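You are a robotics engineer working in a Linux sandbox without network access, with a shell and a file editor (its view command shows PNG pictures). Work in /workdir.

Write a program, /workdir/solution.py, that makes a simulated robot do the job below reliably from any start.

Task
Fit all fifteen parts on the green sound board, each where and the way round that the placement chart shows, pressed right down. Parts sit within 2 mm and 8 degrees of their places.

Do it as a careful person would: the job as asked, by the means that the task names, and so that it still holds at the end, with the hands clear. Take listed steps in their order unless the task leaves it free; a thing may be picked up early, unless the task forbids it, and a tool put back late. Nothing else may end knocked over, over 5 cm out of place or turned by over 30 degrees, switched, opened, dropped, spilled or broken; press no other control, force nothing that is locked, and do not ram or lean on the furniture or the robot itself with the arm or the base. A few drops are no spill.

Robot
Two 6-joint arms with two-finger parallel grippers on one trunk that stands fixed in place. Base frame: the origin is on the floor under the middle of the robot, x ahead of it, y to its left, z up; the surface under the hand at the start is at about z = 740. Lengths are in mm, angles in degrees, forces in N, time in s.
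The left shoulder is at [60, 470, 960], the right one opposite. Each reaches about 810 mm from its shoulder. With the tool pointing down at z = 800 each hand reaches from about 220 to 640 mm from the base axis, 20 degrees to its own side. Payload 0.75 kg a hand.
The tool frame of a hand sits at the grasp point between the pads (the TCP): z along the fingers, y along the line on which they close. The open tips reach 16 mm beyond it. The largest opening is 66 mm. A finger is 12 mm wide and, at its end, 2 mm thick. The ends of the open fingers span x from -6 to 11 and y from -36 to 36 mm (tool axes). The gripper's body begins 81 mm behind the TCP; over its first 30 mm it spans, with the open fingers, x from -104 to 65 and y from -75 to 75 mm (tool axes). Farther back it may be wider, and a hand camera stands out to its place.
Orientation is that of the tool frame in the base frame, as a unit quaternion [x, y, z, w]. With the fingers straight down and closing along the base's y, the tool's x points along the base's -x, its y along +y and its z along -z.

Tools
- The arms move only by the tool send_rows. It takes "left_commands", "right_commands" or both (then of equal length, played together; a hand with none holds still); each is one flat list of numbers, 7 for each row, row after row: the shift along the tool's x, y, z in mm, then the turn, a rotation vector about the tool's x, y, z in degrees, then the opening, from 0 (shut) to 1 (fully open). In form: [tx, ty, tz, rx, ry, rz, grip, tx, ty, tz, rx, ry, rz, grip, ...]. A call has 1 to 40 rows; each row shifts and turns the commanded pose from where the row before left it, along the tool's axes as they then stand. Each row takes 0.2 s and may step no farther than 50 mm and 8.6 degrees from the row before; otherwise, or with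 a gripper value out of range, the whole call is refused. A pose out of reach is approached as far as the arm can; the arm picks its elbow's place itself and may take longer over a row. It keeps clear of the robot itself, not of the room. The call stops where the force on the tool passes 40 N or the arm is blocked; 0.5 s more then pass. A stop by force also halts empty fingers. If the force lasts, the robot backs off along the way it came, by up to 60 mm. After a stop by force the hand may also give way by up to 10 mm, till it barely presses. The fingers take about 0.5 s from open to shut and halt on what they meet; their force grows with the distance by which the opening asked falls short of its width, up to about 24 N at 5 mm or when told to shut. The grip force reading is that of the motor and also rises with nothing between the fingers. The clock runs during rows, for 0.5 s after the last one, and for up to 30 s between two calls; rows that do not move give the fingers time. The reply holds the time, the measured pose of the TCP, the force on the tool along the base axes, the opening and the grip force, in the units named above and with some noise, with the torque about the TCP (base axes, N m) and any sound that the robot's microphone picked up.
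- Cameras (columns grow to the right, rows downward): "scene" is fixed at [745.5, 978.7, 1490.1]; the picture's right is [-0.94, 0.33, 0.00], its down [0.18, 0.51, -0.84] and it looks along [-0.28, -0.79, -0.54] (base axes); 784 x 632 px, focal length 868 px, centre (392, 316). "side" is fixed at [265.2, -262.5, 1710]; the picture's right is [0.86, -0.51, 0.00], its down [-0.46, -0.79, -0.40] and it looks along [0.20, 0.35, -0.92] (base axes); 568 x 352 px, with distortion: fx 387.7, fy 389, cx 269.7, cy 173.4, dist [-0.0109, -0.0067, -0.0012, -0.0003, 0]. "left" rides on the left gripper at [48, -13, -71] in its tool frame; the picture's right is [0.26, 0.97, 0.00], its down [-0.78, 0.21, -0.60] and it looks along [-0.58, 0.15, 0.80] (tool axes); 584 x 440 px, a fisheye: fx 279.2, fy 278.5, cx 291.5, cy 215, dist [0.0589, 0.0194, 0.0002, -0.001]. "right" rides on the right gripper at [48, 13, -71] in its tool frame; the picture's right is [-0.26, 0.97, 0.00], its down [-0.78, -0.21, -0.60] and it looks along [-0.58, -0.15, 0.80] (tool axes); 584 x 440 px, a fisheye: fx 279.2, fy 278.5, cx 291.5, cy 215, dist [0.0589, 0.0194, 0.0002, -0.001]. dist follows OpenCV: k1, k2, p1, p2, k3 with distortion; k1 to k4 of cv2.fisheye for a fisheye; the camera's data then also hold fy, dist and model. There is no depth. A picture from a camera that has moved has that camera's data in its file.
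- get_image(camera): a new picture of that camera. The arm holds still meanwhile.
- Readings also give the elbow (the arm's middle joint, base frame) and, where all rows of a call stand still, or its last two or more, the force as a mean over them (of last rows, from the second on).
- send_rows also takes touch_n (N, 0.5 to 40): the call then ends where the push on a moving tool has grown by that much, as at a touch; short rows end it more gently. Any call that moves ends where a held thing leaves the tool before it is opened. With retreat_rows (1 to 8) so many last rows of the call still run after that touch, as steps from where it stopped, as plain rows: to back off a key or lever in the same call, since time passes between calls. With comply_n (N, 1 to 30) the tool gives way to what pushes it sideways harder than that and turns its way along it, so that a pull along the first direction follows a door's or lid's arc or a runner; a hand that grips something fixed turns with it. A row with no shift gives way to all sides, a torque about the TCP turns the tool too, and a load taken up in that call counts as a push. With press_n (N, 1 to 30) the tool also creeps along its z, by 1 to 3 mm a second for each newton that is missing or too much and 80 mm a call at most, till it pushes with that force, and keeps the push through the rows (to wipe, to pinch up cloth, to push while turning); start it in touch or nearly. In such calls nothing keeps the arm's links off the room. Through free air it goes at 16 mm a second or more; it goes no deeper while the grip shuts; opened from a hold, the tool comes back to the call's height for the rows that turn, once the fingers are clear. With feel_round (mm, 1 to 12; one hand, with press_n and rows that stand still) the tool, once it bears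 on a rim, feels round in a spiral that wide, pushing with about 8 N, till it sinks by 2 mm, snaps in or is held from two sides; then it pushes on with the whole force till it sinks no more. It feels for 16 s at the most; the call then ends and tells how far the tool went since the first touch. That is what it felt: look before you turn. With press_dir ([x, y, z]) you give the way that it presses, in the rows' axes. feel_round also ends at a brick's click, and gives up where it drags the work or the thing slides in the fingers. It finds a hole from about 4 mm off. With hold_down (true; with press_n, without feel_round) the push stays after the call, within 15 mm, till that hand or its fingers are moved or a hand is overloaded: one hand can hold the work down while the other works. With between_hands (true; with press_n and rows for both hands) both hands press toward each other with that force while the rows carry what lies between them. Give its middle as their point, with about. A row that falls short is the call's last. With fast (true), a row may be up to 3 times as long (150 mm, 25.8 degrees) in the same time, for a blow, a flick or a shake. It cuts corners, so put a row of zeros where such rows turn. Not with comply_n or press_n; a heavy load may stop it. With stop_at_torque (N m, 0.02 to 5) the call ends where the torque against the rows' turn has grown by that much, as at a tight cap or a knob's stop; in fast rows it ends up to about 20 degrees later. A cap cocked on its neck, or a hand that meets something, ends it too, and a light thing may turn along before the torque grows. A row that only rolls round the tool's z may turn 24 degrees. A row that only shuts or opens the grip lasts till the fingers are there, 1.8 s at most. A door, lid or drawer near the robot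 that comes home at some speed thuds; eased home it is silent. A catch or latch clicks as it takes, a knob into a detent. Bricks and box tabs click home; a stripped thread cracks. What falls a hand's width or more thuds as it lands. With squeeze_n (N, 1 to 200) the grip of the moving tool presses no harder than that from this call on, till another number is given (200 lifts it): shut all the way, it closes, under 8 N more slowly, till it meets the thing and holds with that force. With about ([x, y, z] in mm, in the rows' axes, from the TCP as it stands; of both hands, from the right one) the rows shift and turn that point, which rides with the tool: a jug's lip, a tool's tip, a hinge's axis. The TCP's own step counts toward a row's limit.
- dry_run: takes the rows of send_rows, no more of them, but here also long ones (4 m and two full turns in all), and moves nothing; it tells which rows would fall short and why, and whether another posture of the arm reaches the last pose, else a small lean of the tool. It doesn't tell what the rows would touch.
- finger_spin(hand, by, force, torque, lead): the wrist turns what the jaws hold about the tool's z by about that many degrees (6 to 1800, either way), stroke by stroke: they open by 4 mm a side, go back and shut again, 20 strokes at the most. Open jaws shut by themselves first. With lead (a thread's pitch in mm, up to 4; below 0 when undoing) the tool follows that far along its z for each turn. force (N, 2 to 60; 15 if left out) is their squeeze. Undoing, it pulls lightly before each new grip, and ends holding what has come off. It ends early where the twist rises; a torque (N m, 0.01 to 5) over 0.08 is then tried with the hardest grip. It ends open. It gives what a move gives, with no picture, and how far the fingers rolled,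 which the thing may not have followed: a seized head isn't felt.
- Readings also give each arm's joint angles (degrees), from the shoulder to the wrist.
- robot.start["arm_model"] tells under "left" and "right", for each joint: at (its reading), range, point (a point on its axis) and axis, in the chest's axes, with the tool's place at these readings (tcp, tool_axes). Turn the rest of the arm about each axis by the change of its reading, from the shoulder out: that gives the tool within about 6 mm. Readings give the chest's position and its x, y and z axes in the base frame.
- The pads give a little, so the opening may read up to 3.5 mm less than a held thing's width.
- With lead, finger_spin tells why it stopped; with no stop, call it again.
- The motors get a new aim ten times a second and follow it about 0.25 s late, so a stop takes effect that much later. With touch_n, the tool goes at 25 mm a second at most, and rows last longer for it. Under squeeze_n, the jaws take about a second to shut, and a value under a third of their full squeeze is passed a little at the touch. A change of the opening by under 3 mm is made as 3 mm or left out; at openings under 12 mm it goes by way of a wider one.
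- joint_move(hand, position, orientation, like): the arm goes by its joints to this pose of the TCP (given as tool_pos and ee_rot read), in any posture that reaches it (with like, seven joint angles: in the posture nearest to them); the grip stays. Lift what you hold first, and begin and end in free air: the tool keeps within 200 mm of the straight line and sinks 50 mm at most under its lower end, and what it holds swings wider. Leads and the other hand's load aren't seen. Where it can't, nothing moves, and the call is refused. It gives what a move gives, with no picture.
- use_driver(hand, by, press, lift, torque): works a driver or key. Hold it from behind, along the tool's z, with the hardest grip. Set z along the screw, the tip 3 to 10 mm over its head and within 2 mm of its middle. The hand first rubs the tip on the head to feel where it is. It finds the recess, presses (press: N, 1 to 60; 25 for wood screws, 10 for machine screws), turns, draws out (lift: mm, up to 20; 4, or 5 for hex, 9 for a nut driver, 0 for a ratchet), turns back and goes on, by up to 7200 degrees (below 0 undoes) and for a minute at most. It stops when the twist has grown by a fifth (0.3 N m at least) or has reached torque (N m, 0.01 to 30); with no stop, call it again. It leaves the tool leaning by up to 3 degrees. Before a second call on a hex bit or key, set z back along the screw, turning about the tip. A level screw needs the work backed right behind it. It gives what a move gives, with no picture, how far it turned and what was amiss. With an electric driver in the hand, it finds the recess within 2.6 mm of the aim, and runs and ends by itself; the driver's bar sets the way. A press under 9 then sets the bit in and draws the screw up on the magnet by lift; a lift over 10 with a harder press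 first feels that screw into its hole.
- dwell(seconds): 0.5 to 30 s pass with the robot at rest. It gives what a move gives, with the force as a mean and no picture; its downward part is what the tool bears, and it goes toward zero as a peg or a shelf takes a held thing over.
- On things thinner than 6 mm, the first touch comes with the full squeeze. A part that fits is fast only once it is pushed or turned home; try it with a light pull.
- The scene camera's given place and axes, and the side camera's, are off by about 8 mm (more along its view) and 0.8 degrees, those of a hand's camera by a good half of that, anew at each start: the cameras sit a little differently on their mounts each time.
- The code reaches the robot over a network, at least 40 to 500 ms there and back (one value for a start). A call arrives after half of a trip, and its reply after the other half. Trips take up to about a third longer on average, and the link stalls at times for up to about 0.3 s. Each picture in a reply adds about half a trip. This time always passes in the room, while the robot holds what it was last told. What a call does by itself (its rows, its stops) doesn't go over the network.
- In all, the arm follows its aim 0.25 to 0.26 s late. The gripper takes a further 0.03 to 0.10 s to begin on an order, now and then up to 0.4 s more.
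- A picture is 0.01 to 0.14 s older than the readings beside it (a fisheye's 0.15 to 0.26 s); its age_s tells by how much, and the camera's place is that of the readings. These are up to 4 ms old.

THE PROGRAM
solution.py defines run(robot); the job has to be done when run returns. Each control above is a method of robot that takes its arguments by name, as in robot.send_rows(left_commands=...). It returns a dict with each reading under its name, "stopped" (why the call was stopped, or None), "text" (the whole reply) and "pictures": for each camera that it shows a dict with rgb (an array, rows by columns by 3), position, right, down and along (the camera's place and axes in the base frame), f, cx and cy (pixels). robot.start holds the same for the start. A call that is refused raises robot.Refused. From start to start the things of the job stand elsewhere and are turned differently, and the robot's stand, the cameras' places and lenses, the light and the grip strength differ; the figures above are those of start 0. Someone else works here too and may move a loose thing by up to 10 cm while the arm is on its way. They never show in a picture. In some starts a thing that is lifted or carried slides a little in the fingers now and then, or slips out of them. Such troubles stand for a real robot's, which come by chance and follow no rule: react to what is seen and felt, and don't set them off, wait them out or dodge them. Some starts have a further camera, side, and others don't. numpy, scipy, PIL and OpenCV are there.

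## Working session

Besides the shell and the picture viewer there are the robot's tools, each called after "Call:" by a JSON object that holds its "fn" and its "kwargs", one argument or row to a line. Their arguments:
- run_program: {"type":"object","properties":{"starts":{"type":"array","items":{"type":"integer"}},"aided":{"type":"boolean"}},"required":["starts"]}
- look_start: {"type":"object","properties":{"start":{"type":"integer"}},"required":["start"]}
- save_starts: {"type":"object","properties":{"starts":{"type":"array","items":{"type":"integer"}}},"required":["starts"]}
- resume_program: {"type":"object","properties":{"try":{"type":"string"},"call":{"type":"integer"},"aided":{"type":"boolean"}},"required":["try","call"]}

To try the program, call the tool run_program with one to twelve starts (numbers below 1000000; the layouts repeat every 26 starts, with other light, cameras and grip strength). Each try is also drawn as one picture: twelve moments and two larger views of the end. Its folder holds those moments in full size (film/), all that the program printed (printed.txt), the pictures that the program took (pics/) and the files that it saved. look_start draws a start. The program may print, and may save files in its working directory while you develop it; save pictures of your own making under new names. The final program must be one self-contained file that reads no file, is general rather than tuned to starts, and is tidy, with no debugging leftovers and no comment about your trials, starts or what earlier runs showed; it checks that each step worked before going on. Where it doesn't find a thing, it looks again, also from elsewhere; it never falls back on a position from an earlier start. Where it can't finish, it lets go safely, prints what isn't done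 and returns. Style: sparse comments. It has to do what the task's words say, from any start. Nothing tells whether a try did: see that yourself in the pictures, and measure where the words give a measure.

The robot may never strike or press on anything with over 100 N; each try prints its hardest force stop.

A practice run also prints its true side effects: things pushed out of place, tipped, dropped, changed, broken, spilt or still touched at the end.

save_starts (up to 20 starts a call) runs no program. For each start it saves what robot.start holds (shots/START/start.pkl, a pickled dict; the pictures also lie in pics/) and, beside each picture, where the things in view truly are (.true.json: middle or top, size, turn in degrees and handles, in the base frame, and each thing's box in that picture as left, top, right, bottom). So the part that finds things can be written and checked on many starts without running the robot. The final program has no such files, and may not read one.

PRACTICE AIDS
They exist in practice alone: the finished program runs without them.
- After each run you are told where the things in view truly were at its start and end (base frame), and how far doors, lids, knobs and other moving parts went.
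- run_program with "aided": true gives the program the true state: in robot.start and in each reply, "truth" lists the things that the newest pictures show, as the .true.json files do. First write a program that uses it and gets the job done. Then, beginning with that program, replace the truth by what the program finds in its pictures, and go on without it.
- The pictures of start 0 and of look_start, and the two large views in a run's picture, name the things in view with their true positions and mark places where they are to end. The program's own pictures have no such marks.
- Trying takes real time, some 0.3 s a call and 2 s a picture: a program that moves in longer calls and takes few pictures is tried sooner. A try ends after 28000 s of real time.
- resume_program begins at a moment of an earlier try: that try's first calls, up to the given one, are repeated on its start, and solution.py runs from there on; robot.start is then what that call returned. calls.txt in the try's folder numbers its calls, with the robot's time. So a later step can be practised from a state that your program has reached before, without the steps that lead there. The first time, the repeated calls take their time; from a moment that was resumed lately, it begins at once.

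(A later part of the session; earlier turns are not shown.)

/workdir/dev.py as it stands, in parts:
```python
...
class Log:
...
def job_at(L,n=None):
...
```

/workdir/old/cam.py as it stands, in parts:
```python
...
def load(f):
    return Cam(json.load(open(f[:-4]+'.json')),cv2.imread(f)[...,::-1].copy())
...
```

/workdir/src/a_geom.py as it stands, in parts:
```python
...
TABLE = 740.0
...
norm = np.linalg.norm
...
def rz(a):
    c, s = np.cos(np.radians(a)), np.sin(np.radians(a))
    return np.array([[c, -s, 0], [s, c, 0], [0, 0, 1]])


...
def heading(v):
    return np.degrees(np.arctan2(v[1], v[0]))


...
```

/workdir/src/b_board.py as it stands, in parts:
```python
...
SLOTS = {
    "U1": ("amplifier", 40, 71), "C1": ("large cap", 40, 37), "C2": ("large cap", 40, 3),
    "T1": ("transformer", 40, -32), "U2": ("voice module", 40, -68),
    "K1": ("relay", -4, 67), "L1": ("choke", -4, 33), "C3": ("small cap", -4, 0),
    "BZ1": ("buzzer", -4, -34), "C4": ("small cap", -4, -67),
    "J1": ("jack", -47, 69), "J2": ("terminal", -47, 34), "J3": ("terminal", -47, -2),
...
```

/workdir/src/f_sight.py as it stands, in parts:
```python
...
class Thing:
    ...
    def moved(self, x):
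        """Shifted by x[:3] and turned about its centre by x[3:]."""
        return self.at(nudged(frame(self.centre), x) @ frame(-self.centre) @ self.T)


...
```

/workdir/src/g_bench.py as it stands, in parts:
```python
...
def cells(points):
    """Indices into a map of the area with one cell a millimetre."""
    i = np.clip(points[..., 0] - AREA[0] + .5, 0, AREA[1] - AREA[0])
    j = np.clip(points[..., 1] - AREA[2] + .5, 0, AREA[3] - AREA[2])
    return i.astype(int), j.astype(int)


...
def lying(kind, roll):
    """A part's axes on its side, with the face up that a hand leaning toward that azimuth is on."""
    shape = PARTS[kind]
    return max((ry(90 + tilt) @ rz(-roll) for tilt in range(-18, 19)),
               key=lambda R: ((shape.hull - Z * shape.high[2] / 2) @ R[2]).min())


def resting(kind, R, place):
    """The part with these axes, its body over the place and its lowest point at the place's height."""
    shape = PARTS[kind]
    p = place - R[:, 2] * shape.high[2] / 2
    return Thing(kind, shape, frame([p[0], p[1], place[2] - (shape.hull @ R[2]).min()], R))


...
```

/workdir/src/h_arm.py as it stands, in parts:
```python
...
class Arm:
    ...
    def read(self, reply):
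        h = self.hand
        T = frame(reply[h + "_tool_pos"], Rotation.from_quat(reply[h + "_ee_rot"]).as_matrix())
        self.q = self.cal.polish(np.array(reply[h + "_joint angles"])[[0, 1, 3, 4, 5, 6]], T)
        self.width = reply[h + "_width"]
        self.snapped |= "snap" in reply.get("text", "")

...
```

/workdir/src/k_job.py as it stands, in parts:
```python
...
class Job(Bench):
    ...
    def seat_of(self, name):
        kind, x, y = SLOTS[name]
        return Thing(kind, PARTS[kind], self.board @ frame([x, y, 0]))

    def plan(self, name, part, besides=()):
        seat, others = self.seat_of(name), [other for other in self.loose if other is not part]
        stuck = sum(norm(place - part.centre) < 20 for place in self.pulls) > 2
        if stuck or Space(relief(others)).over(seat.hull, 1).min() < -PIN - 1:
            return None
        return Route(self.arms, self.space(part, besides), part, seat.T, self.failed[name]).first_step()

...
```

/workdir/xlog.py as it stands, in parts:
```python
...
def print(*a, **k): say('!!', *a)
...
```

Call:
{"fn": "run_program", "kwargs": {
  "starts": [121,106,108,111,113,115,116,123,124,105,125]
}}

```text
start 121: the program ran to its end; ended at 3903 s after 1334 calls; force stops 2, the hardest at 40 N; side effects: none; picture: runs/044_start121/film.png
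truly, at the start (base frame, mm): buzzer middle [562.0, -142.0, 756.0], turned 63.0 degrees; power jack middle [331.0, -181.0, 745.0], turned -74.0 degrees; relay middle [290.0, 35.0, 748.0], turned 76.0 degrees; terminal block middle [404.0, -9.0, 746.0], turned 83.0 degrees; terminal block middle [342.0, 6.0, 746.0], turned 70.0 degrees; film capacitor middle [646.0, -148.0, 744.0], turned -126.0 degrees; choke coil middle [610.0, -105.0, 747.0], turned -134.0 degrees; volume control middle [407.0, -161.0, 747.0], turned 178.0 degrees; audio transformer middle [360.0, -73.0, 749.0], turned 147.0 degrees; small capacitor middle [649.0, 161.0, 746.0], turned 170.0 degrees; small capacitor middle [429.0, -66.0, 746.0], turned -39.0 degrees; voice module middle [588.0, -335.0, 762.0], turned -90.0 degrees; large capacitor middle [517.0, 183.0, 749.0], turned -19.0 degrees; large capacitor middle [587.0, -240.0, 749.0], turned 156.0 degrees; amplifier module middle [608.0, -436.0, 747.0], turned 66.0 degrees; white parts tray middle [522.0, -310.0, 746.0], turned -90.0 degrees
truly, at the end (base frame, mm): buzzer middle [561.0, -141.0, 761.0], turned 59.0 degrees; power jack middle [474.0, -51.0, 757.0], turned -90.0 degrees; relay middle [518.0, -53.0, 758.0], turned 90.0 degrees; terminal block middle [475.0, -86.0, 758.0], turned -90.0 degrees; terminal block middle [475.0, -122.0, 758.0], turned -90.0 degrees; film capacitor middle [480.0, -155.0, 759.0], turned 90.0 degrees; choke coil middle [518.0, -88.0, 759.0], turned -90.0 degrees; volume control middle [480.0, -188.0, 761.0], turned 90.0 degrees; audio transformer middle [360.0, -73.0, 749.0], turned 147.0 degrees; small capacitor middle [518.0, -187.0, 761.0], turned -90.0 degrees; small capacitor middle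 [518.0, -121.0, 761.0], turned -90.0 degrees; voice module middle [562.0, -188.0, 764.0], turned -90.0 degrees; large capacitor middle [562.0, -83.0, 765.0], turned -90.0 degrees; large capacitor middle [562.0, -117.0, 765.0], turned -90.0 degrees; amplifier module middle [562.0, -49.0, 765.0], turned -90.0 degrees; clear key middle [456.0, 350.0, 755.0], turned -16.0 degrees
the right arm stopped: stopped in row 5 (right hand): the force on the tool passed its limit at 40 N (the readings are from after the stop); the commanded pose is now the measured one
the right arm stopped: stopped in row 6 (right hand): the force on the tool passed its limit at 40 N (the readings are from after the stop); the commanded pose is now the measured one
the right arm stopped: stopped in row 6 (right hand): the held thing left the tool; the commanded pose is now the measured one
out of the right arm's reach
out of the right arm's reach
out of the right arm's reach
out of the right arm's reach
the buzzer is stuck
the buzzer is stuck
Not fitted: T1 (transformer), BZ1 (buzzer)

start 106: the program ran to its end; ended at 5584 s after 2269 calls; force stops 0; side effects: none; picture: runs/044_start106/film.png
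truly, at the start (base frame, mm): buzzer middle [429.0, -76.0, 748.0], turned 91.0 degrees; power jack middle [321.0, -40.0, 745.0], turned -138.0 degrees; relay middle [383.0, 216.0, 748.0], turned -83.0 degrees; terminal block middle [617.0, 286.0, 746.0], turned -168.0 degrees; terminal block middle [567.0, 314.0, 746.0], turned 68.0 degrees; film capacitor middle [340.0, -1.0, 744.0], turned 81.0 degrees; choke coil middle [621.0, -319.0, 747.0], turned 157.0 degrees; volume control middle [519.0, 256.0, 747.0], turned 25.0 degrees; audio transformer middle [499.0, -336.0, 749.0], turned 144.0 degrees; small capacitor middle [580.0, 108.0, 746.0], turned -179.0 degrees; small capacitor middle [639.0, 66.0, 746.0], turned 62.0 degrees; voice module middle [639.0, -218.0, 762.0], turned -90.0 degrees; large capacitor middle [436.0, 306.0, 749.0], turned -62.0 degrees; large capacitor middle [302.0, -204.0, 749.0], turned -30.0 degrees; amplifier module middle [424.0, -154.0, 747.0], turned 31.0 degrees; white parts tray middle [573.0, -193.0, 746.0], turned -90.0 degrees
truly, at the end (base frame, mm): buzzer middle [518.0, -54.0, 756.0], turned 90.0 degrees; power jack middle [474.0, 49.0, 757.0], turned -90.0 degrees; relay middle [518.0, 48.0, 758.0], turned 90.0 degrees; terminal block middle [475.0, -23.0, 758.0], turned -90.0 degrees; terminal block middle [475.0, 15.0, 758.0], turned -90.0 degrees; film capacitor middle [480.0, -55.0, 758.0], turned 90.0 degrees; choke coil middle [518.0, 14.0, 759.0], turned 90.0 degrees; volume control middle [480.0, -88.0, 761.0], turned 90.0 degrees; audio transformer middle [562.0, -52.0, 761.0], turned 90.0 degrees; small capacitor middle [518.0, -87.0, 761.0], turned -90.0 degrees; small capacitor middle [518.0, -21.0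, 761.0], turned -90.0 degrees; voice module middle [562.0, -89.0, 764.0], turned -90.0 degrees; large capacitor middle [562.0, 18.0, 767.0], turned -90.0 degrees; large capacitor middle [562.0, -18.0, 766.0], turned -90.0 degrees; amplifier module middle [562.0, 52.0, 765.0], turned -90.0 degrees; clear key middle [456.0, 450.0, 755.0], turned -16.0 degrees
the buzzer cannot be fitted as it is held: laying it aside
the right arm stopped: stopped in row 19 (right hand): the held thing left the tool; the commanded pose is now the measured one
the transformer cannot be fitted as it is held: laying it aside
the right arm stopped: stopped in row 27 (right hand): the held thing left the tool; the commanded pose is now the measured one
All fifteen parts are fitted.

start 108: the program ran to its end; ended at 3914 s after 1516 calls; force stops 0; side effects: none; picture: runs/044_start108/film.png
truly, at the start (base frame, mm): buzzer middle [481.0, 184.0, 749.0], turned -18.0 degrees; power jack middle [438.0, -81.0, 750.0], turned 174.0 degrees; relay middle [378.0, -184.0, 748.0], turned 178.0 degrees; terminal block middle [304.0, -128.0, 746.0], turned 88.0 degrees; terminal block middle [633.0, -29.0, 746.0], turned -168.0 degrees; film capacitor middle [524.0, -240.0, 744.0], turned 142.0 degrees; choke coil middle [347.0, -246.0, 747.0], turned -163.0 degrees; volume control middle [378.0, -87.0, 747.0], turned -23.0 degrees; audio transformer middle [597.0, -421.0, 749.0], turned -3.0 degrees; small capacitor middle [429.0, -19.0, 746.0], turned 21.0 degrees; small capacitor middle [618.0, -215.0, 746.0], turned 57.0 degrees; voice module middle [588.0, -335.0, 762.0], turned -90.0 degrees; large capacitor middle [407.0, 162.0, 749.0], turned -40.0 degrees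; large capacitor middle [371.0, -133.0, 749.0], turned -21.0 degrees; amplifier module middle [320.0, -356.0, 747.0], turned -3.0 degrees; pink parts tray middle [522.0, 70.0, 746.0], turned -90.0 degrees
truly, at the end (base frame, mm): buzzer middle [518.0, -154.0, 756.0], turned -90.0 degrees; power jack middle [474.0, -51.0, 757.0], turned -90.0 degrees; relay middle [518.0, -53.0, 758.0], turned 90.0 degrees; terminal block middle [475.0, -123.0, 759.0], turned -90.0 degrees; terminal block middle [475.0, -86.0, 758.0], turned -90.0 degrees; film capacitor middle [480.0, -155.0, 758.0], turned 90.0 degrees; choke coil middle [518.0, -87.0, 759.0], turned -90.0 degrees; volume control middle [480.0, -188.0, 761.0], turned 90.0 degrees; audio transformer middle [562.0, -153.0, 761.0], turned 90.0 degrees; small capacitor middle [518.0, -121.0, 762.0], turned -90.0 degrees; small capacitor middle [518.0, -188.0, 761.0], turned -90.0 degrees; voice module middle [562.0, -189.0, 764.0], turned -90.0 degrees; large capacitor middle [562.0, -117.0, 765.0], turned -90.0 degrees; large capacitor middle [562.0, -84.0, 765.0], turned -90.0 degrees; amplifier module middle [562.0, -49.0, 765.0], turned -90.0 degrees; clear key middle [456.0, 350.0, 755.0], turned -16.0 degrees
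the large cap cannot be fitted as it is held: laying it aside
the large cap cannot be fitted as it is held: laying it aside
All fifteen parts are fitted.

start 111: the program ran to its end; ended at 2693 s after 1192 calls; force stops 0; side effects: none; picture: runs/044_start111/film.png
truly, at the start (base frame, mm): buzzer middle [404.0, -99.0, 749.0], turned -90.0 degrees; power jack middle [654.0, -258.0, 745.0], turned 71.0 degrees; relay middle [622.0, 178.0, 748.0], turned -47.0 degrees; terminal block middle [300.0, 8.0, 746.0], turned -110.0 degrees; terminal block middle [537.0, -4.0, 749.0], turned -161.0 degrees; film capacitor middle [649.0, -66.0, 744.0], turned -6.0 degrees; choke coil middle [353.0, -91.0, 747.0], turned -162.0 degrees; volume control middle [404.0, -57.0, 747.0], turned 141.0 degrees; audio transformer middle [348.0, -1.0, 749.0], turned -98.0 degrees; small capacitor middle [380.0, 143.0, 746.0], turned -125.0 degrees; small capacitor middle [390.0, -163.0, 746.0], turned 24.0 degrees; voice module middle [627.0, -320.0, 762.0], turned -85.0 degrees; large capacitor middle [396.0, -259.0, 749.0], turned 164.0 degrees; large capacitor middle [408.0, -402.0, 749.0], turned 68.0 degrees; amplifier module middle [564.0, -405.0, 747.0], turned -56.0 degrees; white parts tray middle [559.0, -301.0, 746.0], turned -85.0 degrees
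truly, at the end (base frame, mm): buzzer middle [518.0, -154.0, 756.0], turned 90.0 degrees; power jack middle [474.0, -51.0, 757.0], turned -90.0 degrees; relay middle [518.0, -54.0, 758.0], turned 90.0 degrees; terminal block middle [475.0, -86.0, 758.0], turned -90.0 degrees; terminal block middle [475.0, -123.0, 758.0], turned -90.0 degrees; film capacitor middle [480.0, -156.0, 758.0], turned 90.0 degrees; choke coil middle [518.0, -87.0, 759.0], turned -90.0 degrees; volume control middle [480.0, -189.0, 761.0], turned 90.0 degrees; audio transformer middle [562.0, -153.0, 760.0], turned 90.0 degrees; small capacitor middle [518.0, -188.0, 761.0], turned -90.0 degrees; small capacitor middle [518.0, -120.0, 761.0], turned -90.0 degrees; voice module middle [562.0, -188.0, 764.0], turned -90.0 degrees; large capacitor middle [562.0, -83.0, 765.0], turned -90.0 degrees; large capacitor middle [562.0, -117.0, 766.0], turned -90.0 degrees; amplifier module middle [562.0, -49.0, 764.0], turned -90.0 degrees; clear key middle [456.0, 350.0, 755.0], turned -16.0 degrees
All fifteen parts are fitted.

start 113: the program ran to its end; ended at 3681 s after 1474 calls; force stops 0; side effects: none; picture: runs/044_start113/film.png
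truly, at the start (base frame, mm): buzzer middle [485.0, 136.0, 749.0], turned 47.0 degrees; power jack middle [727.0, -270.0, 745.0], turned 6.0 degrees; relay middle [377.0, 10.0, 748.0], turned 45.0 degrees; terminal block middle [537.0, 161.0, 746.0], turned 140.0 degrees; terminal block middle [451.0, -216.0, 746.0], turned 81.0 degrees; film capacitor middle [440.0, -26.0, 744.0], turned 100.0 degrees; choke coil middle [570.0, -444.0, 747.0], turned -26.0 degrees; volume control middle [578.0, 0.0, 748.0], turned 147.0 degrees; audio transformer middle [633.0, -423.0, 749.0], turned -97.0 degrees; small capacitor middle [587.0, -240.0, 746.0], turned 95.0 degrees; small capacitor middle [417.0, -344.0, 746.0], turned -62.0 degrees; voice module middle [638.0, -335.0, 762.0], turned -90.0 degrees; large capacitor middle [434.0, -166.0, 749.0], turned -9.0 degrees; large capacitor middle [695.0, -385.0, 749.0], turned -84.0 degrees; amplifier module middle [385.0, -66.0, 747.0], turned 30.0 degrees; white parts tray middle [572.0, -310.0, 746.0], turned -90.0 degrees
truly, at the end (base frame, mm): buzzer middle [568.0, -153.0, 756.0], turned 90.0 degrees; power jack middle [524.0, -51.0, 757.0], turned -90.0 degrees; relay middle [568.0, -53.0, 758.0], turned 90.0 degrees; terminal block middle [525.0, -123.0, 758.0], turned -90.0 degrees; terminal block middle [525.0, -86.0, 758.0], turned -90.0 degrees; film capacitor middle [530.0, -155.0, 758.0], turned 90.0 degrees; choke coil middle [568.0, -86.0, 760.0], turned -90.0 degrees; volume control middle [530.0, -188.0, 762.0], turned 90.0 degrees; audio transformer middle [612.0, -152.0, 760.0], turned 90.0 degrees; small capacitor middle [568.0, -187.0, 761.0], turned -90.0 degrees; small capacitor middle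 [568.0, -120.0, 761.0], turned -90.0 degrees; voice module middle [612.0, -188.0, 764.0], turned -90.0 degrees; large capacitor middle [612.0, -83.0, 765.0], turned -90.0 degrees; large capacitor middle [612.0, -117.0, 765.0], turned -90.0 degrees; amplifier module middle [612.0, -49.0, 764.0], turned -90.0 degrees; clear key middle [506.0, 350.0, 755.0], turned -16.0 degrees
the jack cannot be fitted as it is held: laying it aside
the choke cannot be fitted as it is held: laying it aside
All fifteen parts are fitted.

start 115: the program ran to its end; ended at 3516 s after 1470 calls; force stops 0; side effects: none; picture: runs/044_start115/film.png
truly, at the start (base frame, mm): buzzer middle [356.0, -116.0, 749.0], turned -124.0 degrees; power jack middle [491.0, 0.0, 745.0], turned -11.0 degrees; relay middle [507.0, 202.0, 748.0], turned -180.0 degrees; terminal block middle [626.0, -97.0, 746.0], turned -74.0 degrees; terminal block middle [406.0, -250.0, 746.0], turned -138.0 degrees; film capacitor middle [627.0, -223.0, 744.0], turned 96.0 degrees; choke coil middle [365.0, -181.0, 747.0], turned 157.0 degrees; volume control middle [626.0, -29.0, 747.0], turned -5.0 degrees; audio transformer middle [335.0, -267.0, 749.0], turned -129.0 degrees; small capacitor middle [435.0, -52.0, 746.0], turned -161.0 degrees; small capacitor middle [521.0, -244.0, 746.0], turned -146.0 degrees; voice module middle [628.0, -383.0, 762.0], turned -103.0 degrees; large capacitor middle [317.0, 53.0, 749.0], turned -46.0 degrees; large capacitor middle [396.0, -80.0, 749.0], turned -64.0 degrees; amplifier module middle [429.0, -165.0, 747.0], turned -160.0 degrees; white parts tray middle [570.0, -344.0, 746.0], turned -103.0 degrees
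truly, at the end (base frame, mm): buzzer middle [518.0, -154.0, 756.0], turned 90.0 degrees; power jack middle [475.0, -51.0, 757.0], turned -90.0 degrees; relay middle [518.0, -53.0, 758.0], turned 90.0 degrees; terminal block middle [475.0, -122.0, 758.0], turned -90.0 degrees; terminal block middle [475.0, -86.0, 758.0], turned -90.0 degrees; film capacitor middle [480.0, -155.0, 759.0], turned 90.0 degrees; choke coil middle [518.0, -87.0, 759.0], turned -90.0 degrees; volume control middle [655.0, -39.0, 747.0], turned 43.0 degrees; audio transformer middle [562.0, -153.0, 760.0], turned 90.0 degrees; small capacitor middle [518.0, -188.0, 761.0], turned -90.0 degrees; small capacitor middle [518.0, -120.0, 761.0], turned -90.0 degrees; voice module middle [561.0, -188.0, 764.0], turned -90.0 degrees; large capacitor middle [562.0, -117.0, 765.0], turned -90.0 degrees; large capacitor middle [562.0, -84.0, 765.0], turned -90.0 degrees; amplifier module middle [562.0, -49.0, 764.0], turned -90.0 degrees; clear key middle [456.0, 350.0, 755.0], turned -16.0 degrees
the right arm stopped: stopped in row 2 (right hand): the held thing left the tool; the commanded pose is now the measured one
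the fingers missed the jack
Not fitted: VR1 (volume)

start 116: the program ran to its end; ended at 3668 s after 1413 calls; force stops 0; side effects: none; picture: runs/044_start116/film.png
truly, at the start (base frame, mm): buzzer middle [579.0, 269.0, 749.0], turned -122.0 degrees; power jack middle [387.0, -6.0, 745.0], turned 90.0 degrees; relay middle [522.0, 300.0, 748.0], turned -137.0 degrees; terminal block middle [642.0, 184.0, 746.0], turned -6.0 degrees; terminal block middle [639.0, 282.0, 746.0], turned 114.0 degrees; film capacitor middle [548.0, -317.0, 744.0], turned 157.0 degrees; choke coil middle [404.0, -242.0, 747.0], turned 15.0 degrees; volume control middle [459.0, 294.0, 747.0], turned -146.0 degrees; audio transformer middle [383.0, -105.0, 749.0], turned -175.0 degrees; small capacitor middle [403.0, 108.0, 746.0], turned -45.0 degrees; small capacitor middle [432.0, 56.0, 746.0], turned 71.0 degrees; voice module middle [597.0, -226.0, 762.0], turned -88.0 degrees; large capacitor middle [637.0, 91.0, 749.0], turned -5.0 degrees; large capacitor middle [647.0, -322.0, 749.0], turned -123.0 degrees; amplifier module middle [617.0, 10.0, 748.0], turned 140.0 degrees; minus key middle [456.0, 400.0, 755.0], turned -109.0 degrees
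truly, at the end (base frame, mm): buzzer middle [518.0, -55.0, 756.0], turned -90.0 degrees; power jack middle [474.0, 49.0, 757.0], turned -90.0 degrees; relay middle [518.0, 48.0, 758.0], turned 90.0 degrees; terminal block middle [475.0, -23.0, 758.0], turned -90.0 degrees; terminal block middle [475.0, 15.0, 758.0], turned -90.0 degrees; film capacitor middle [480.0, -56.0, 758.0], turned 90.0 degrees; choke coil middle [518.0, 12.0, 759.0], turned -90.0 degrees; volume control middle [480.0, -88.0, 761.0], turned 90.0 degrees; audio transformer middle [562.0, -53.0, 760.0], turned 90.0 degrees; small capacitor middle [518.0, -87.0, 761.0], turned -90.0 degrees; small capacitor middle [518.0, -21.0, 761.0], turned -90.0 degrees; voice module middle [562.0, -88.0, 764.0], turned -90.0 degrees; large capacitor middle [562.0, -18.0, 765.0], turned -90.0 degrees; large capacitor middle [562.0, 16.0, 765.0], turned -90.0 degrees; amplifier module middle [562.0, 51.0, 764.0], turned -90.0 degrees; clear key middle [456.0, 450.0, 755.0], turned -16.0 degrees
the buzzer cannot be fitted as it is held: laying it aside
All fifteen parts are fitted.

start 123: the program ran to its end; ended at 3966 s after 1558 calls; force stops 0; side effects: none; picture: runs/044_start123/film.png
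truly, at the start (base frame, mm): buzzer middle [458.0, -1.0, 748.0], turned -8.0 degrees; power jack middle [334.0, -334.0, 745.0], turned -8.0 degrees; relay middle [332.0, -5.0, 748.0], turned 151.0 degrees; terminal block middle [402.0, 67.0, 746.0], turned 150.0 degrees; terminal block middle [647.0, -118.0, 746.0], turned -111.0 degrees; film capacitor middle [331.0, -82.0, 744.0], turned -132.0 degrees; choke coil middle [419.0, -162.0, 747.0], turned -147.0 degrees; volume control middle [390.0, -113.0, 747.0], turned -24.0 degrees; audio transformer middle [633.0, -64.0, 749.0], turned 97.0 degrees; small capacitor middle [464.0, 195.0, 746.0], turned -45.0 degrees; small capacitor middle [636.0, -225.0, 746.0], turned -6.0 degrees; voice module middle [588.0, -335.0, 762.0], turned -90.0 degrees; large capacitor middle [355.0, -209.0, 749.0], turned 40.0 degrees; large capacitor middle [365.0, -276.0, 749.0], turned -99.0 degrees; amplifier module middle [620.0, -440.0, 747.0], turned 46.0 degrees; white parts tray middle [522.0, -310.0, 746.0], turned -90.0 degrees
truly, at the end (base frame, mm): buzzer middle [518.0, -154.0, 756.0], turned 90.0 degrees; power jack middle [474.0, -51.0, 757.0], turned -90.0 degrees; relay middle [518.0, -53.0, 758.0], turned 90.0 degrees; terminal block middle [475.0, -87.0, 758.0], turned -90.0 degrees; terminal block middle [475.0, -122.0, 758.0], turned -90.0 degrees; film capacitor middle [480.0, -156.0, 758.0], turned 90.0 degrees; choke coil middle [518.0, -87.0, 759.0], turned -90.0 degrees; volume control middle [480.0, -188.0, 761.0], turned 90.0 degrees; audio transformer middle [562.0, -153.0, 760.0], turned 90.0 degrees; small capacitor middle [518.0, -187.0, 761.0], turned -90.0 degrees; small capacitor middle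 [518.0, -120.0, 761.0], turned -90.0 degrees; voice module middle [562.0, -189.0, 764.0], turned -90.0 degrees; large capacitor middle [562.0, -83.0, 765.0], turned -90.0 degrees; large capacitor middle [562.0, -117.0, 765.0], turned -90.0 degrees; amplifier module middle [562.0, -50.0, 764.0], turned -90.0 degrees; clear key middle [456.0, 350.0, 755.0], turned -16.0 degrees
the large cap cannot be fitted as it is held: laying it aside
the large cap cannot be fitted as it is held: laying it aside
the amplifier cannot be fitted as it is held: laying it aside
something is in the way of the amplifier
the amplifier cannot be fitted as it is held: laying it aside
All fifteen parts are fitted.

start 124: the program ran to its end; ended at 3264 s after 1468 calls; force stops 0; side effects: none; picture: runs/044_start124/film.png
truly, at the start (base frame, mm): buzzer middle [640.0, -119.0, 749.0], turned -121.0 degrees; power jack middle [644.0, -290.0, 745.0], turned -19.0 degrees; relay middle [351.0, -96.0, 748.0], turned -155.0 degrees; terminal block middle [494.0, 166.0, 746.0], turned 102.0 degrees; terminal block middle [283.0, -17.0, 746.0], turned -116.0 degrees; film capacitor middle [423.0, -215.0, 744.0], turned -21.0 degrees; choke coil middle [531.0, -241.0, 747.0], turned -41.0 degrees; volume control middle [367.0, -159.0, 747.0], turned 157.0 degrees; audio transformer middle [503.0, -427.0, 749.0], turned -22.0 degrees; small capacitor middle [372.0, 128.0, 746.0], turned -76.0 degrees; small capacitor middle [651.0, -81.0, 746.0], turned 168.0 degrees; voice module middle [588.0, -335.0, 762.0], turned -90.0 degrees; large capacitor middle [376.0, -22.0, 749.0], turned 60.0 degrees; large capacitor middle [658.0, -183.0, 749.0], turned -111.0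 degrees; amplifier module middle [346.0, -241.0, 747.0], turned -111.0 degrees; white parts tray middle [522.0, -310.0, 746.0], turned -90.0 degrees
truly, at the end (base frame, mm): buzzer middle [518.0, -154.0, 757.0], turned -90.0 degrees; power jack middle [474.0, -51.0, 757.0], turned -90.0 degrees; relay middle [518.0, -53.0, 758.0], turned 90.0 degrees; terminal block middle [475.0, -87.0, 759.0], turned -90.0 degrees; terminal block middle [475.0, -123.0, 758.0], turned -90.0 degrees; film capacitor middle [480.0, -155.0, 759.0], turned 90.0 degrees; choke coil middle [518.0, -87.0, 759.0], turned -90.0 degrees; volume control middle [480.0, -188.0, 762.0], turned 90.0 degrees; audio transformer middle [562.0, -152.0, 760.0], turned 90.0 degrees; small capacitor middle [518.0, -120.0, 761.0], turned -90.0 degrees; small capacitor middle [518.0, -187.0, 761.0], turned -90.0 degrees; voice module middle [562.0, -188.0, 764.0], turned -90.0 degrees; large capacitor middle [562.0, -117.0, 765.0], turned -90.0 degrees; large capacitor middle [562.0, -84.0, 765.0], turned -90.0 degrees; amplifier module middle [562.0, -50.0, 764.0], turned -90.0 degrees; talking calculator middle [522.0, 500.0, 763.0], turned -90.0 degrees
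the volume cannot be fitted as it is held: laying it aside
there is no place to rest the volume
the volume cannot be fitted as it is held: laying it aside
All fifteen parts are fitted.

start 105: the program ran to its end; ended at 3154 s after 1154 calls; force stops 0; side effects: none; picture: runs/044_start105/film.png
truly, at the start (base frame, mm): buzzer middle [405.0, 100.0, 749.0], turned -157.0 degrees; power jack middle [371.0, -358.0, 745.0], turned 89.0 degrees; relay middle [351.0, 124.0, 748.0], turned 19.0 degrees; terminal block middle [636.0, -168.0, 746.0], turned -58.0 degrees; terminal block middle [497.0, 183.0, 746.0], turned 41.0 degrees; film capacitor middle [398.0, -294.0, 744.0], turned 22.0 degrees; choke coil middle [322.0, -244.0, 747.0], turned 76.0 degrees; volume control middle [615.0, -26.0, 747.0], turned 21.0 degrees; audio transformer middle [346.0, -175.0, 749.0], turned 59.0 degrees; small capacitor middle [431.0, -131.0, 746.0], turned -122.0 degrees; small capacitor middle [351.0, -300.0, 746.0], turned 139.0 degrees; voice module middle [588.0, -335.0, 762.0], turned -90.0 degrees; large capacitor middle [400.0, -39.0, 749.0], turned 176.0 degrees; large capacitor middle [419.0, -213.0, 749.0], turned 101.0 degrees; amplifier module middle [336.0, -107.0, 747.0], turned 11.0 degrees; pink parts tray middle [522.0, 70.0, 746.0], turned -90.0 degrees
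truly, at the end (base frame, mm): buzzer middle [518.0, -155.0, 756.0], turned -90.0 degrees; power jack middle [474.0, -51.0, 757.0], turned -90.0 degrees; relay middle [518.0, -53.0, 758.0], turned 90.0 degrees; terminal block middle [475.0, -122.0, 758.0], turned -90.0 degrees; terminal block middle [475.0, -87.0, 758.0], turned -90.0 degrees; film capacitor middle [480.0, -155.0, 758.0], turned 90.0 degrees; choke coil middle [518.0, -88.0, 759.0], turned -90.0 degrees; volume control middle [480.0, -188.0, 761.0], turned 90.0 degrees; audio transformer middle [562.0, -152.0, 760.0], turned 90.0 degrees; small capacitor middle [518.0, -187.0, 761.0], turned -90.0 degrees; small capacitor middle [518.0, -121.0, 761.0], turned -90.0 degrees; voice module middle [562.0, -189.0, 764.0], turned -90.0 degrees; large capacitor middle [562.0, -117.0, 765.0], turned -90.0 degrees; large capacitor middle [562.0, -83.0, 765.0], turned -90.0 degrees; amplifier module middle [562.0, -49.0, 764.0], turned -90.0 degrees; clear key middle [456.0, 350.0, 755.0], turned -16.0 degrees
the fingers missed the buzzer
All fifteen parts are fitted.

start 125: the program ran to its end; ended at 3409 s after 1334 calls; force stops 0; side effects: none; picture: runs/044_start125/film.png
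truly, at the start (base frame, mm): buzzer middle [616.0, 255.0, 749.0], turned 3.0 degrees; power jack middle [386.0, -111.0, 745.0], turned 131.0 degrees; relay middle [568.0, 296.0, 748.0], turned 128.0 degrees; terminal block middle [393.0, 155.0, 746.0], turned 56.0 degrees; terminal block middle [387.0, -173.0, 746.0], turned -102.0 degrees; film capacitor middle [427.0, -56.0, 744.0], turned 154.0 degrees; choke coil middle [588.0, -301.0, 747.0], turned -73.0 degrees; volume control middle [385.0, 82.0, 747.0], turned -134.0 degrees; audio transformer middle [274.0, -69.0, 749.0], turned -160.0 degrees; small capacitor middle [364.0, 21.0, 746.0], turned 29.0 degrees; small capacitor middle [357.0, -21.0, 746.0], turned 34.0 degrees; voice module middle [588.0, -235.0, 762.0], turned -90.0 degrees; large capacitor middle [310.0, 140.0, 749.0], turned -167.0 degrees; large capacitor middle [358.0, -298.0, 749.0], turned 75.0 degrees; amplifier module middle [566.0, -350.0, 747.0], turned -167.0 degrees; pink parts tray middle [542.0, 188.0, 746.0], turned -89.0 degrees
truly, at the end (base frame, mm): buzzer middle [518.0, -55.0, 758.0], turned -90.0 degrees; power jack middle [474.0, 49.0, 757.0], turned -90.0 degrees; relay middle [518.0, 48.0, 758.0], turned 90.0 degrees; terminal block middle [475.0, -23.0, 758.0], turned -90.0 degrees; terminal block middle [475.0, 15.0, 758.0], turned -90.0 degrees; film capacitor middle [480.0, -56.0, 759.0], turned 90.0 degrees; choke coil middle [518.0, 14.0, 759.0], turned 90.0 degrees; volume control middle [480.0, -88.0, 761.0], turned 90.0 degrees; audio transformer middle [562.0, -53.0, 760.0], turned 90.0 degrees; small capacitor middle [518.0, -88.0, 761.0], turned -90.0 degrees; small capacitor middle [518.0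, -21.0, 761.0], turned -90.0 degrees; voice module middle [561.0, -89.0, 764.0], turned -90.0 degrees; large capacitor middle [562.0, -17.0, 765.0], turned -90.0 degrees; large capacitor middle [562.0, 18.0, 766.0], turned -90.0 degrees; amplifier module middle [562.0, 52.0, 764.0], turned -90.0 degrees; clear key middle [456.0, 450.0, 755.0], turned -16.0 degrees
the right arm stopped: stopped in row 13 (right hand): the held thing left the tool; the commanded pose is now the measured one
the choke cannot be fitted as it is held: laying it aside
All fifteen parts are fitted.
```

```bash
cd /workdir && ls runs/044_start115 runs/044_start115/film | head -30; ls runs/044_start115/pics | wc -l; ls runs/044_start115/pics | tail -5; head -3 runs/044_start115/calls.txt | cut -c1-200; grep -n "left the tool" runs/044_start115/calls.txt | cut -c1-200
```

```text
runs/044_start115:
calls.txt
film
film.png
pics
printed.txt
solution.py

runs/044_start115/film:
00_0s.png
01_65s.png
02_163s.png
03_311s.png
04_510s.png
05_787s.png
06_1213s.png
07_1493s.png
08_1837s.png
09_2267s.png
10_2953s.png
11_3516s.png
458
969_left.png
971_left.json
971_left.png
975_right.json
975_right.png
1 3.5 s send_rows
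2 5.8 s send_rows
3 11.5 s send_rows
```

View /workdir/runs/044_start115/film.png

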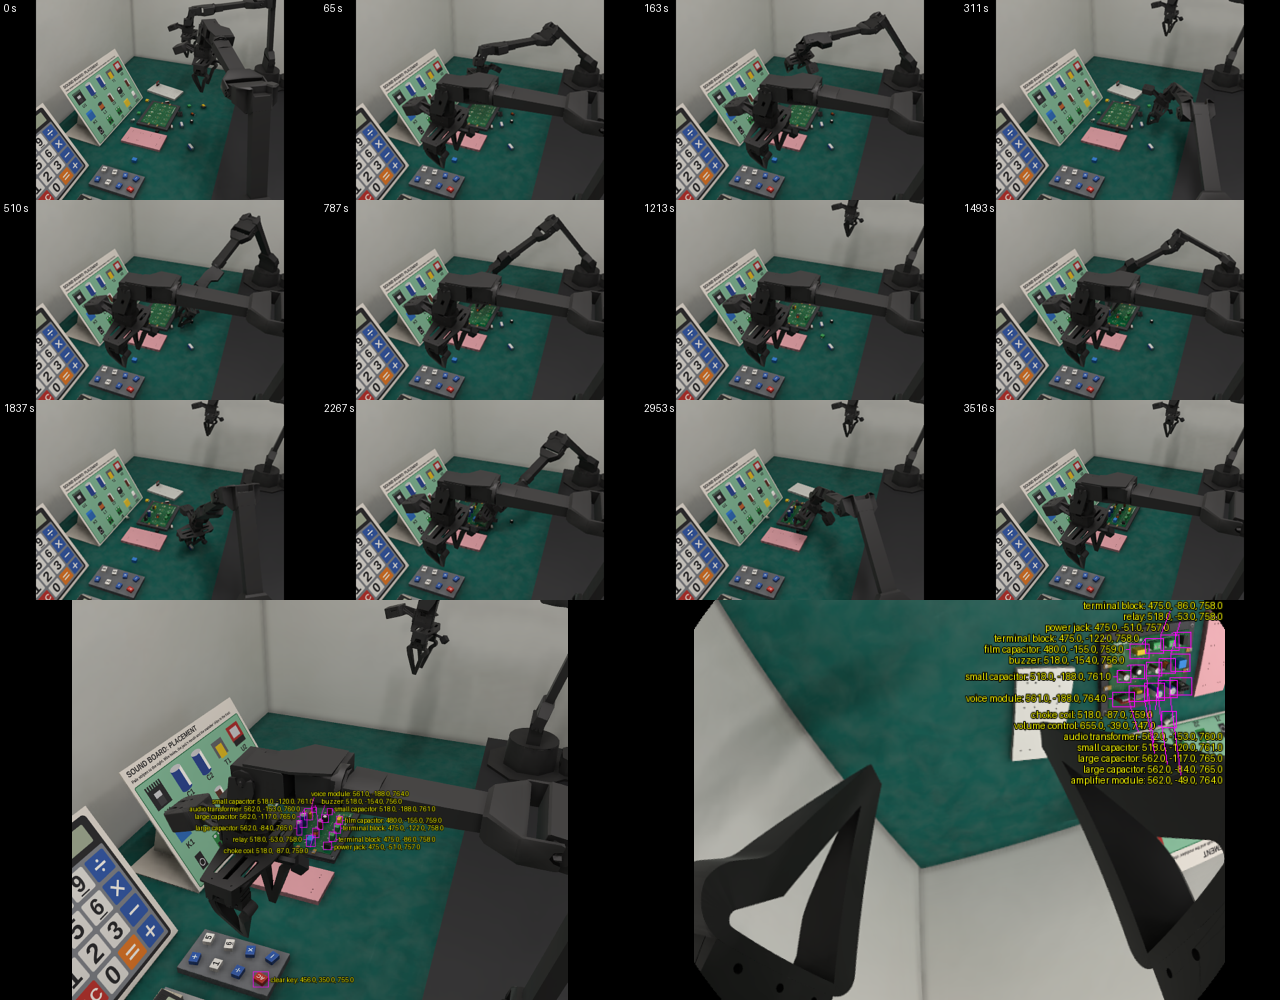

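```bash
cd /workdir && cat > /tmp/v115.py <<'EOF'
import json,glob,numpy as np,cv2,sys
d='runs/044_start115/pics/'
fs=sorted(glob.glob(d+'*.json'),key=lambda f:int(f.split('/')[-1].split('_')[0]))
out=[]
for f in fs:
    j=json.load(open(f)); 
    if 'along' not in j: continue
    p=np.array(j['position']);a=np.array(j['along'])
    for name,t in (('old',[626,-29,747]),('new',[655,-39,747])):
        v=np.array(t)-p;r=np.linalg.norm(v);ang=np.degrees(np.arccos(v@a/r))
        if name=='new' and r<200 and ang<32: out.append((f,int(r),int(ang)))
print([(f.split('/')[-1][:-5],r,a) for f,r,a in out])
sel=out[:4]+out[-8:]
ims=[]
for f,r,a in sel:
    im=cv2.imread(f[:-4]+'png');im=cv2.resize(im,(400,300));cv2.putText(im,f.split('/')[-1][:-5],(5,20),0,.7,(0,255,255),2);ims.append(im)
while len(ims)%4: ims.append(ims[0]*0)
cv2.imwrite('/tmp/m.png',np.vstack([np.hstack(ims[i:i+4]) for i in range(0,len(ims),4)]))
EOF
python /tmp/v115.py
```

```text
[('173_left', 169, 23), ('176_right', 165, 7), ('178_right', 153, 20), ('183_right', 185, 23), ('195_right', 142, 19), ('225_right', 153, 22), ('231_left', 167, 22), ('463_right', 161, 25), ('764_right', 183, 28), ('1519_left', 184, 14), ('1522_right', 185, 9), ('1524_right', 184, 13), ('1526_right', 177, 13), ('1529_right', 188, 12)]
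```

View /tmp/m.png

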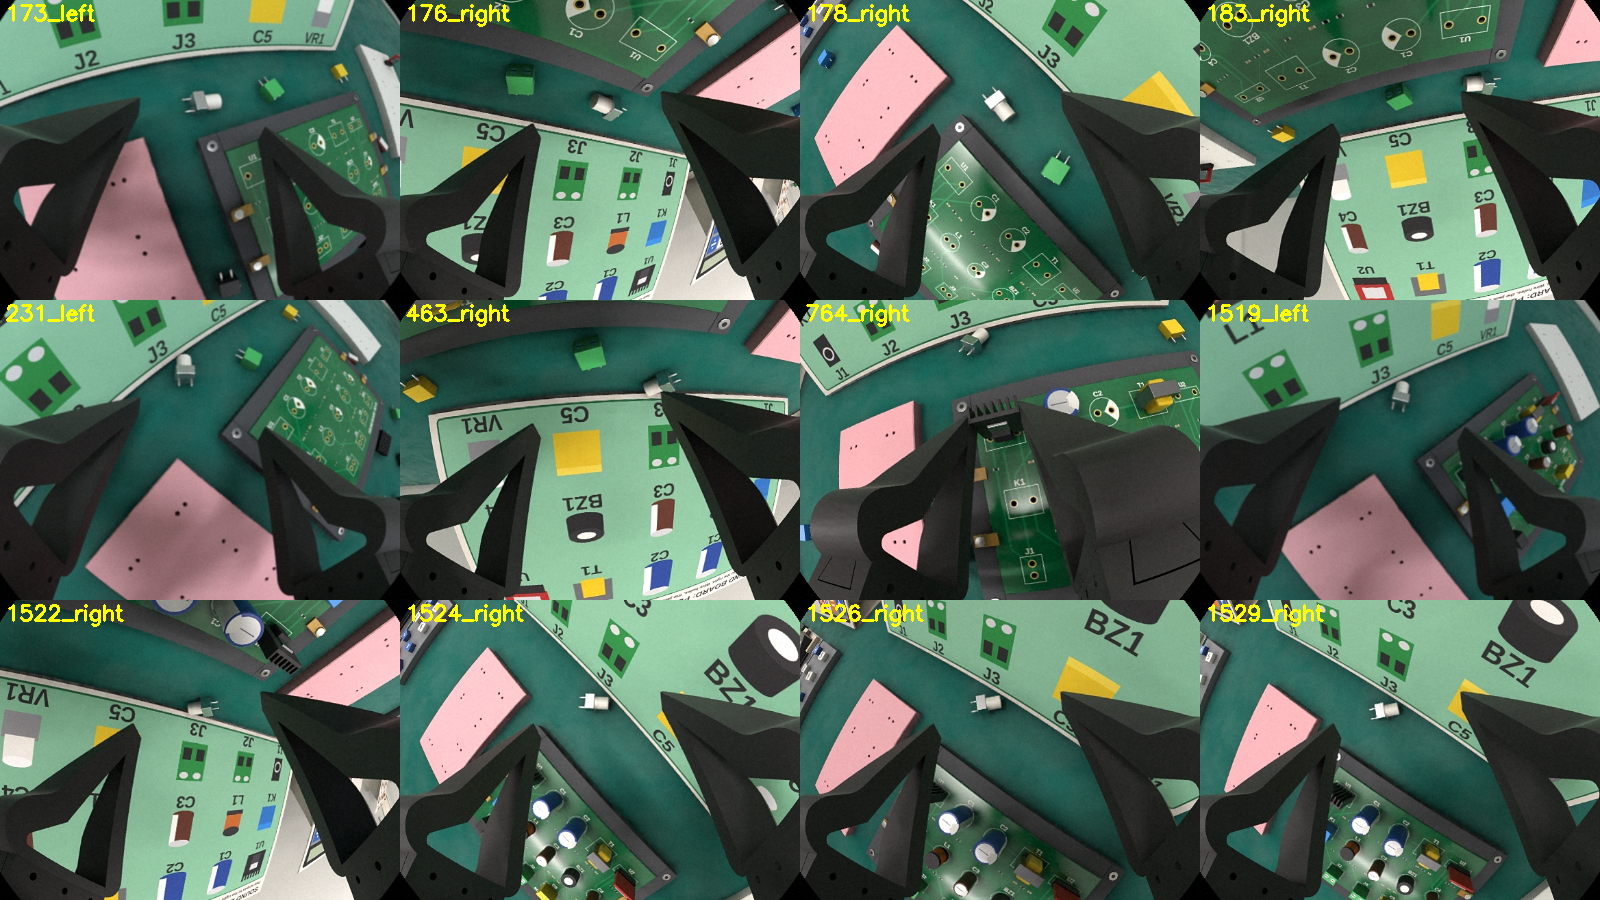

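```bash
cd /workdir && export OMP_NUM_THREADS=1 && grep -n "def job_at" -A14 dev.py | cut -c1-200; grep -n "class Log" -A14 dev.py | cut -c1-200; cat > /tmp/v2.py <<'EOF'
import json,glob,numpy as np,cv2
rows=[]
for s in (106,125):
    d=f'runs/044_start{s}/pics/'
    fs=sorted(glob.glob(d+'*.png'),key=lambda f:int(f.split('/')[-1].split('_')[0]))[-4:]
    ims=[]
    for f in fs:
        im=cv2.imread(f)[50:290,132:452];im=cv2.resize(im,None,fx=1.5,fy=1.5,interpolation=cv2.INTER_CUBIC);cv2.putText(im,f'{s} '+f.split('/')[-1][:-4],(5,20),0,.6,(0,255,255),2);ims.append(im)
    rows.append(np.hstack(ims))
cv2.imwrite('/tmp/m.png',np.vstack(rows))
EOF
python /tmp/v2.py
```

```text
89:def job_at(L,n=None):
90-    ns=sorted(L.L['states']);S=L.L['states'][ns[-1] if n is None else max(k for k in ns if k<=n)]
91-    j=Job.__new__(Job);j.backdrop=TABLE;j.board=S['board'];j.order=S['order'];j.clutter=S['clutter'].astype(np.float32).repeat(2,0).repeat(2,1)[:-1,:-1]
92-    for k,l in S['lists'].items(): setattr(j,k,[th(p) for p in l])
93-    j.seated={k:th(p) for k,p in S['seated'].items()};j.arms=[];j.failed=collections.defaultdict(list);j.pulls=[];j.urgency={};j.moves=collections.Counter()
94-    for h,d in zip(SIDE,S['arms']):
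95-        a=Arm.__new__(Arm);a.hand=h;a.cal=Calibration(h);d=dict(d);a.cal.set(d.pop('x'));a.__dict__.update(d);a.held=None;j.arms.append(a)
96-    j.atlas=Atlas.__new__(Atlas);j.atlas.marks,j.atlas.patterns=L.L['marks']
97-    return j
69:class Log:
70-    @functools.cache
71-    def tint(s,h): return np.median([(g:=loadview(s.files[n]).gains)/g[1] for n in [n for n in s.V if s.V[n]['hand']==h][:60:2]],0)
72-    def __init__(s,run):
73-        s.dir=f'/workdir/runs/{run}';s.L=pickle.load(open(s.dir+'/log.pkl','rb'));s.V={d['n']:d for d in s.L['views']};s.E=s.L['events']
74-        s.files=sorted(glob.glob(s.dir+'/pics/*.png'),key=lambda f:int(os.path.basename(f).split('_')[0]))[-len(s.V):];s.files=dict(zip(s.V,s.files))
75-        s.start=int(run.split('start')[1].split('_')[0]);s.board=list(s.L['states'].values())[0]['board'] if s.L['states'] else None
76-    def view(s,n):
77-        d=s.V[n];v=loadview(s.files[n]);v.gains=v.gains[1]*s.tint(d['hand']) if TINT else v.gains;v.T=d['T'];v.free=clear_pixels(v,inverse(d['tools'][d['hand']])@v.T,d['width']);return v
78-    def things(s,n): return [th(p) for p in s.V[n]['things']]
79-    def shot(s,n,hand,slack):
80-        d=s.V[n];back=inverse(d['tools'][hand]);v=s.view(n);v=v.at(back@v.T);v.slack,v.drift=(.02,v.drift) if d['hand']==hand else (.3,1.5*back[:3,:3])
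81-        return v,[Thing('hand',gripper(d['widths'][hand]+1),np.eye(4))]+[t.at(back@t.T) for t in s.things(n)]
82-    def truth(s,n,kind):
83-        off=s.board[:3,3]-np.r_[BOARDS[s.start%26],754]
```

View /tmp/m.png

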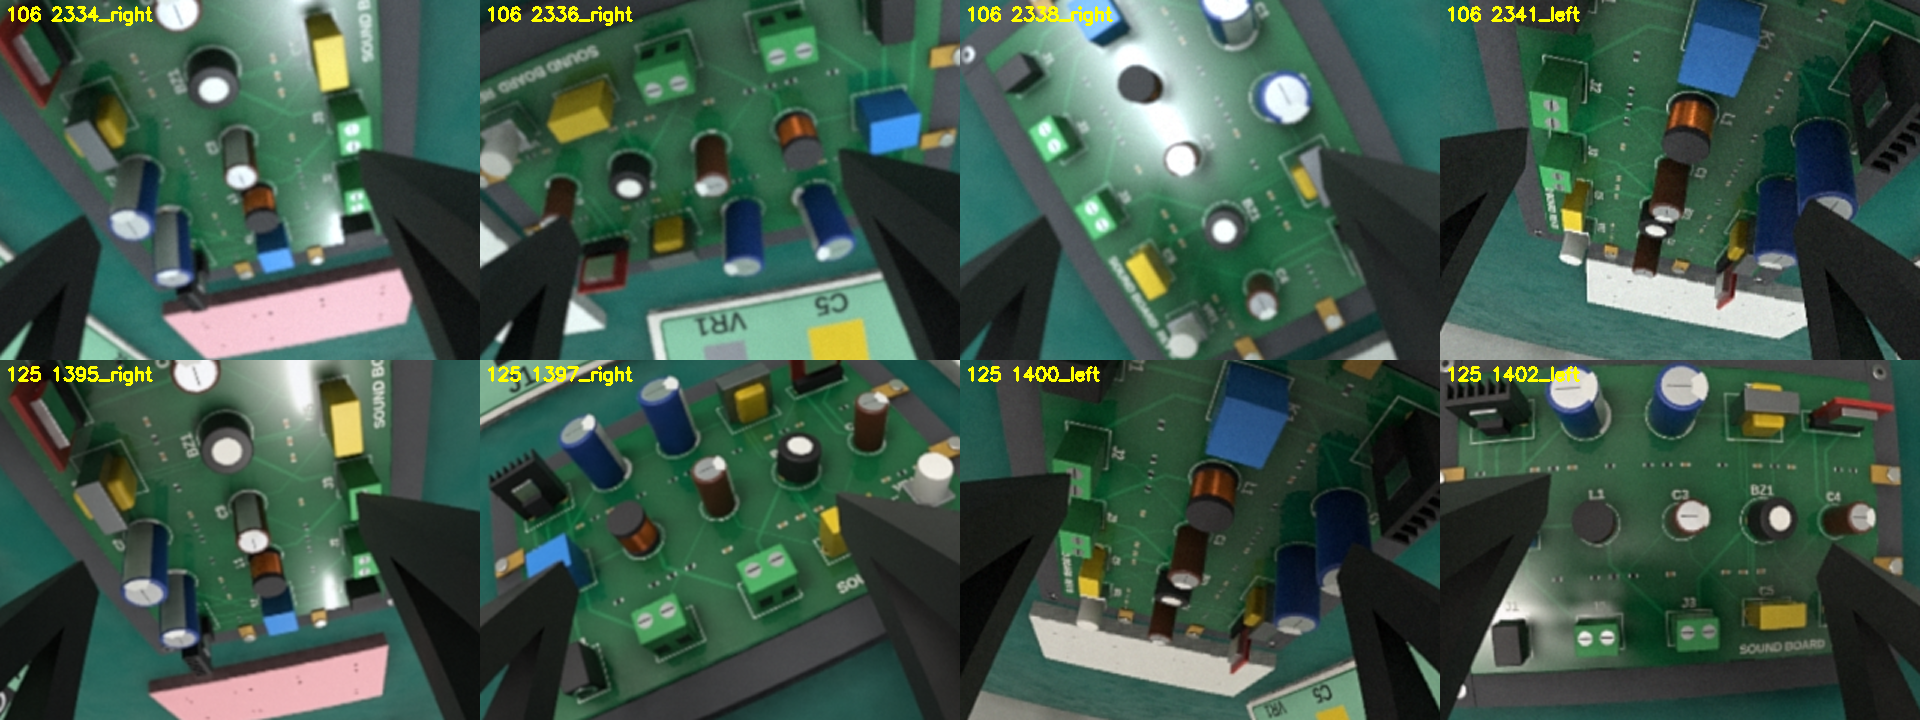

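```bash
cd /workdir && export OMP_NUM_THREADS=1 && cat > /tmp/p115.py <<'EOF'
exec(open('/workdir/dev.py').read())
L=Log('043_start89');ns=sorted(L.L['states'])
for n in (ns[0],ns[len(ns)//2],ns[-1]):
    j=job_at(L,n);off=j.board[:3,3]-[522,-120,754];c=np.array([655,-39,747.])+off
    print(n,'off',off.round(1),'clutter along x',[int(j.clutter[cells(c+dx*X)]) for dx in range(-20,21,4)])
j=job_at(L,ns[-1]);j.loose=[];j.unknown=[]
for seated in ({}, {k:j.seat_of(k) for k in SLOTS if k!='VR1'}):
    j.seated=seated
    for roll in (0,90):
        for yaw in (-47,43,-137,133):
            R=rz(yaw)@lying('volume',roll);p=resting('volume',R,np.r_[c[:2],TABLE]);p=p.moved(np.r_[(c-p.centre)[:2],0,0,0,0]);j.loose=[p]
            st=j.plan('VR1',p);print(len(seated),roll,yaw,'axis',round(heading(p.T[:3,2])),st and round(float(st.cost),1))
EOF
timeout 200 python /tmp/p115.py
```

```text
153 off [2.2 7.2 0. ] clutter along x [740, 740, 740, 740, 740, 740, 740, 740, 740, 764, 773]
776 off [2.2 7.2 0. ] clutter along x [740, 740, 740, 740, 740, 740, 740, 740, 740, 769, 777]
1499 off [2.2 7.2 0. ] clutter along x [740, 740, 740, 740, 740, 740, 740, 740, 740, 764, 773]
0 0 -47 axis -47 10.5
0 0 43 axis 43 13.6
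0 0 -137 axis -137 7.8
0 0 133 axis 133 11.6
0 90 -47 axis -47 11.0
0 90 43 axis 43 11.0
0 90 -137 axis -137 7.4
0 90 133 axis 133 12.9
14 0 -47 axis -47 None
14 0 43 axis 43 None
14 0 -137 axis -137 None
14 0 133 axis 133 None
14 90 -47 axis -47 None
14 90 43 axis 43 None
14 90 -137 axis -137 None
14 90 133 axis 133 None
```

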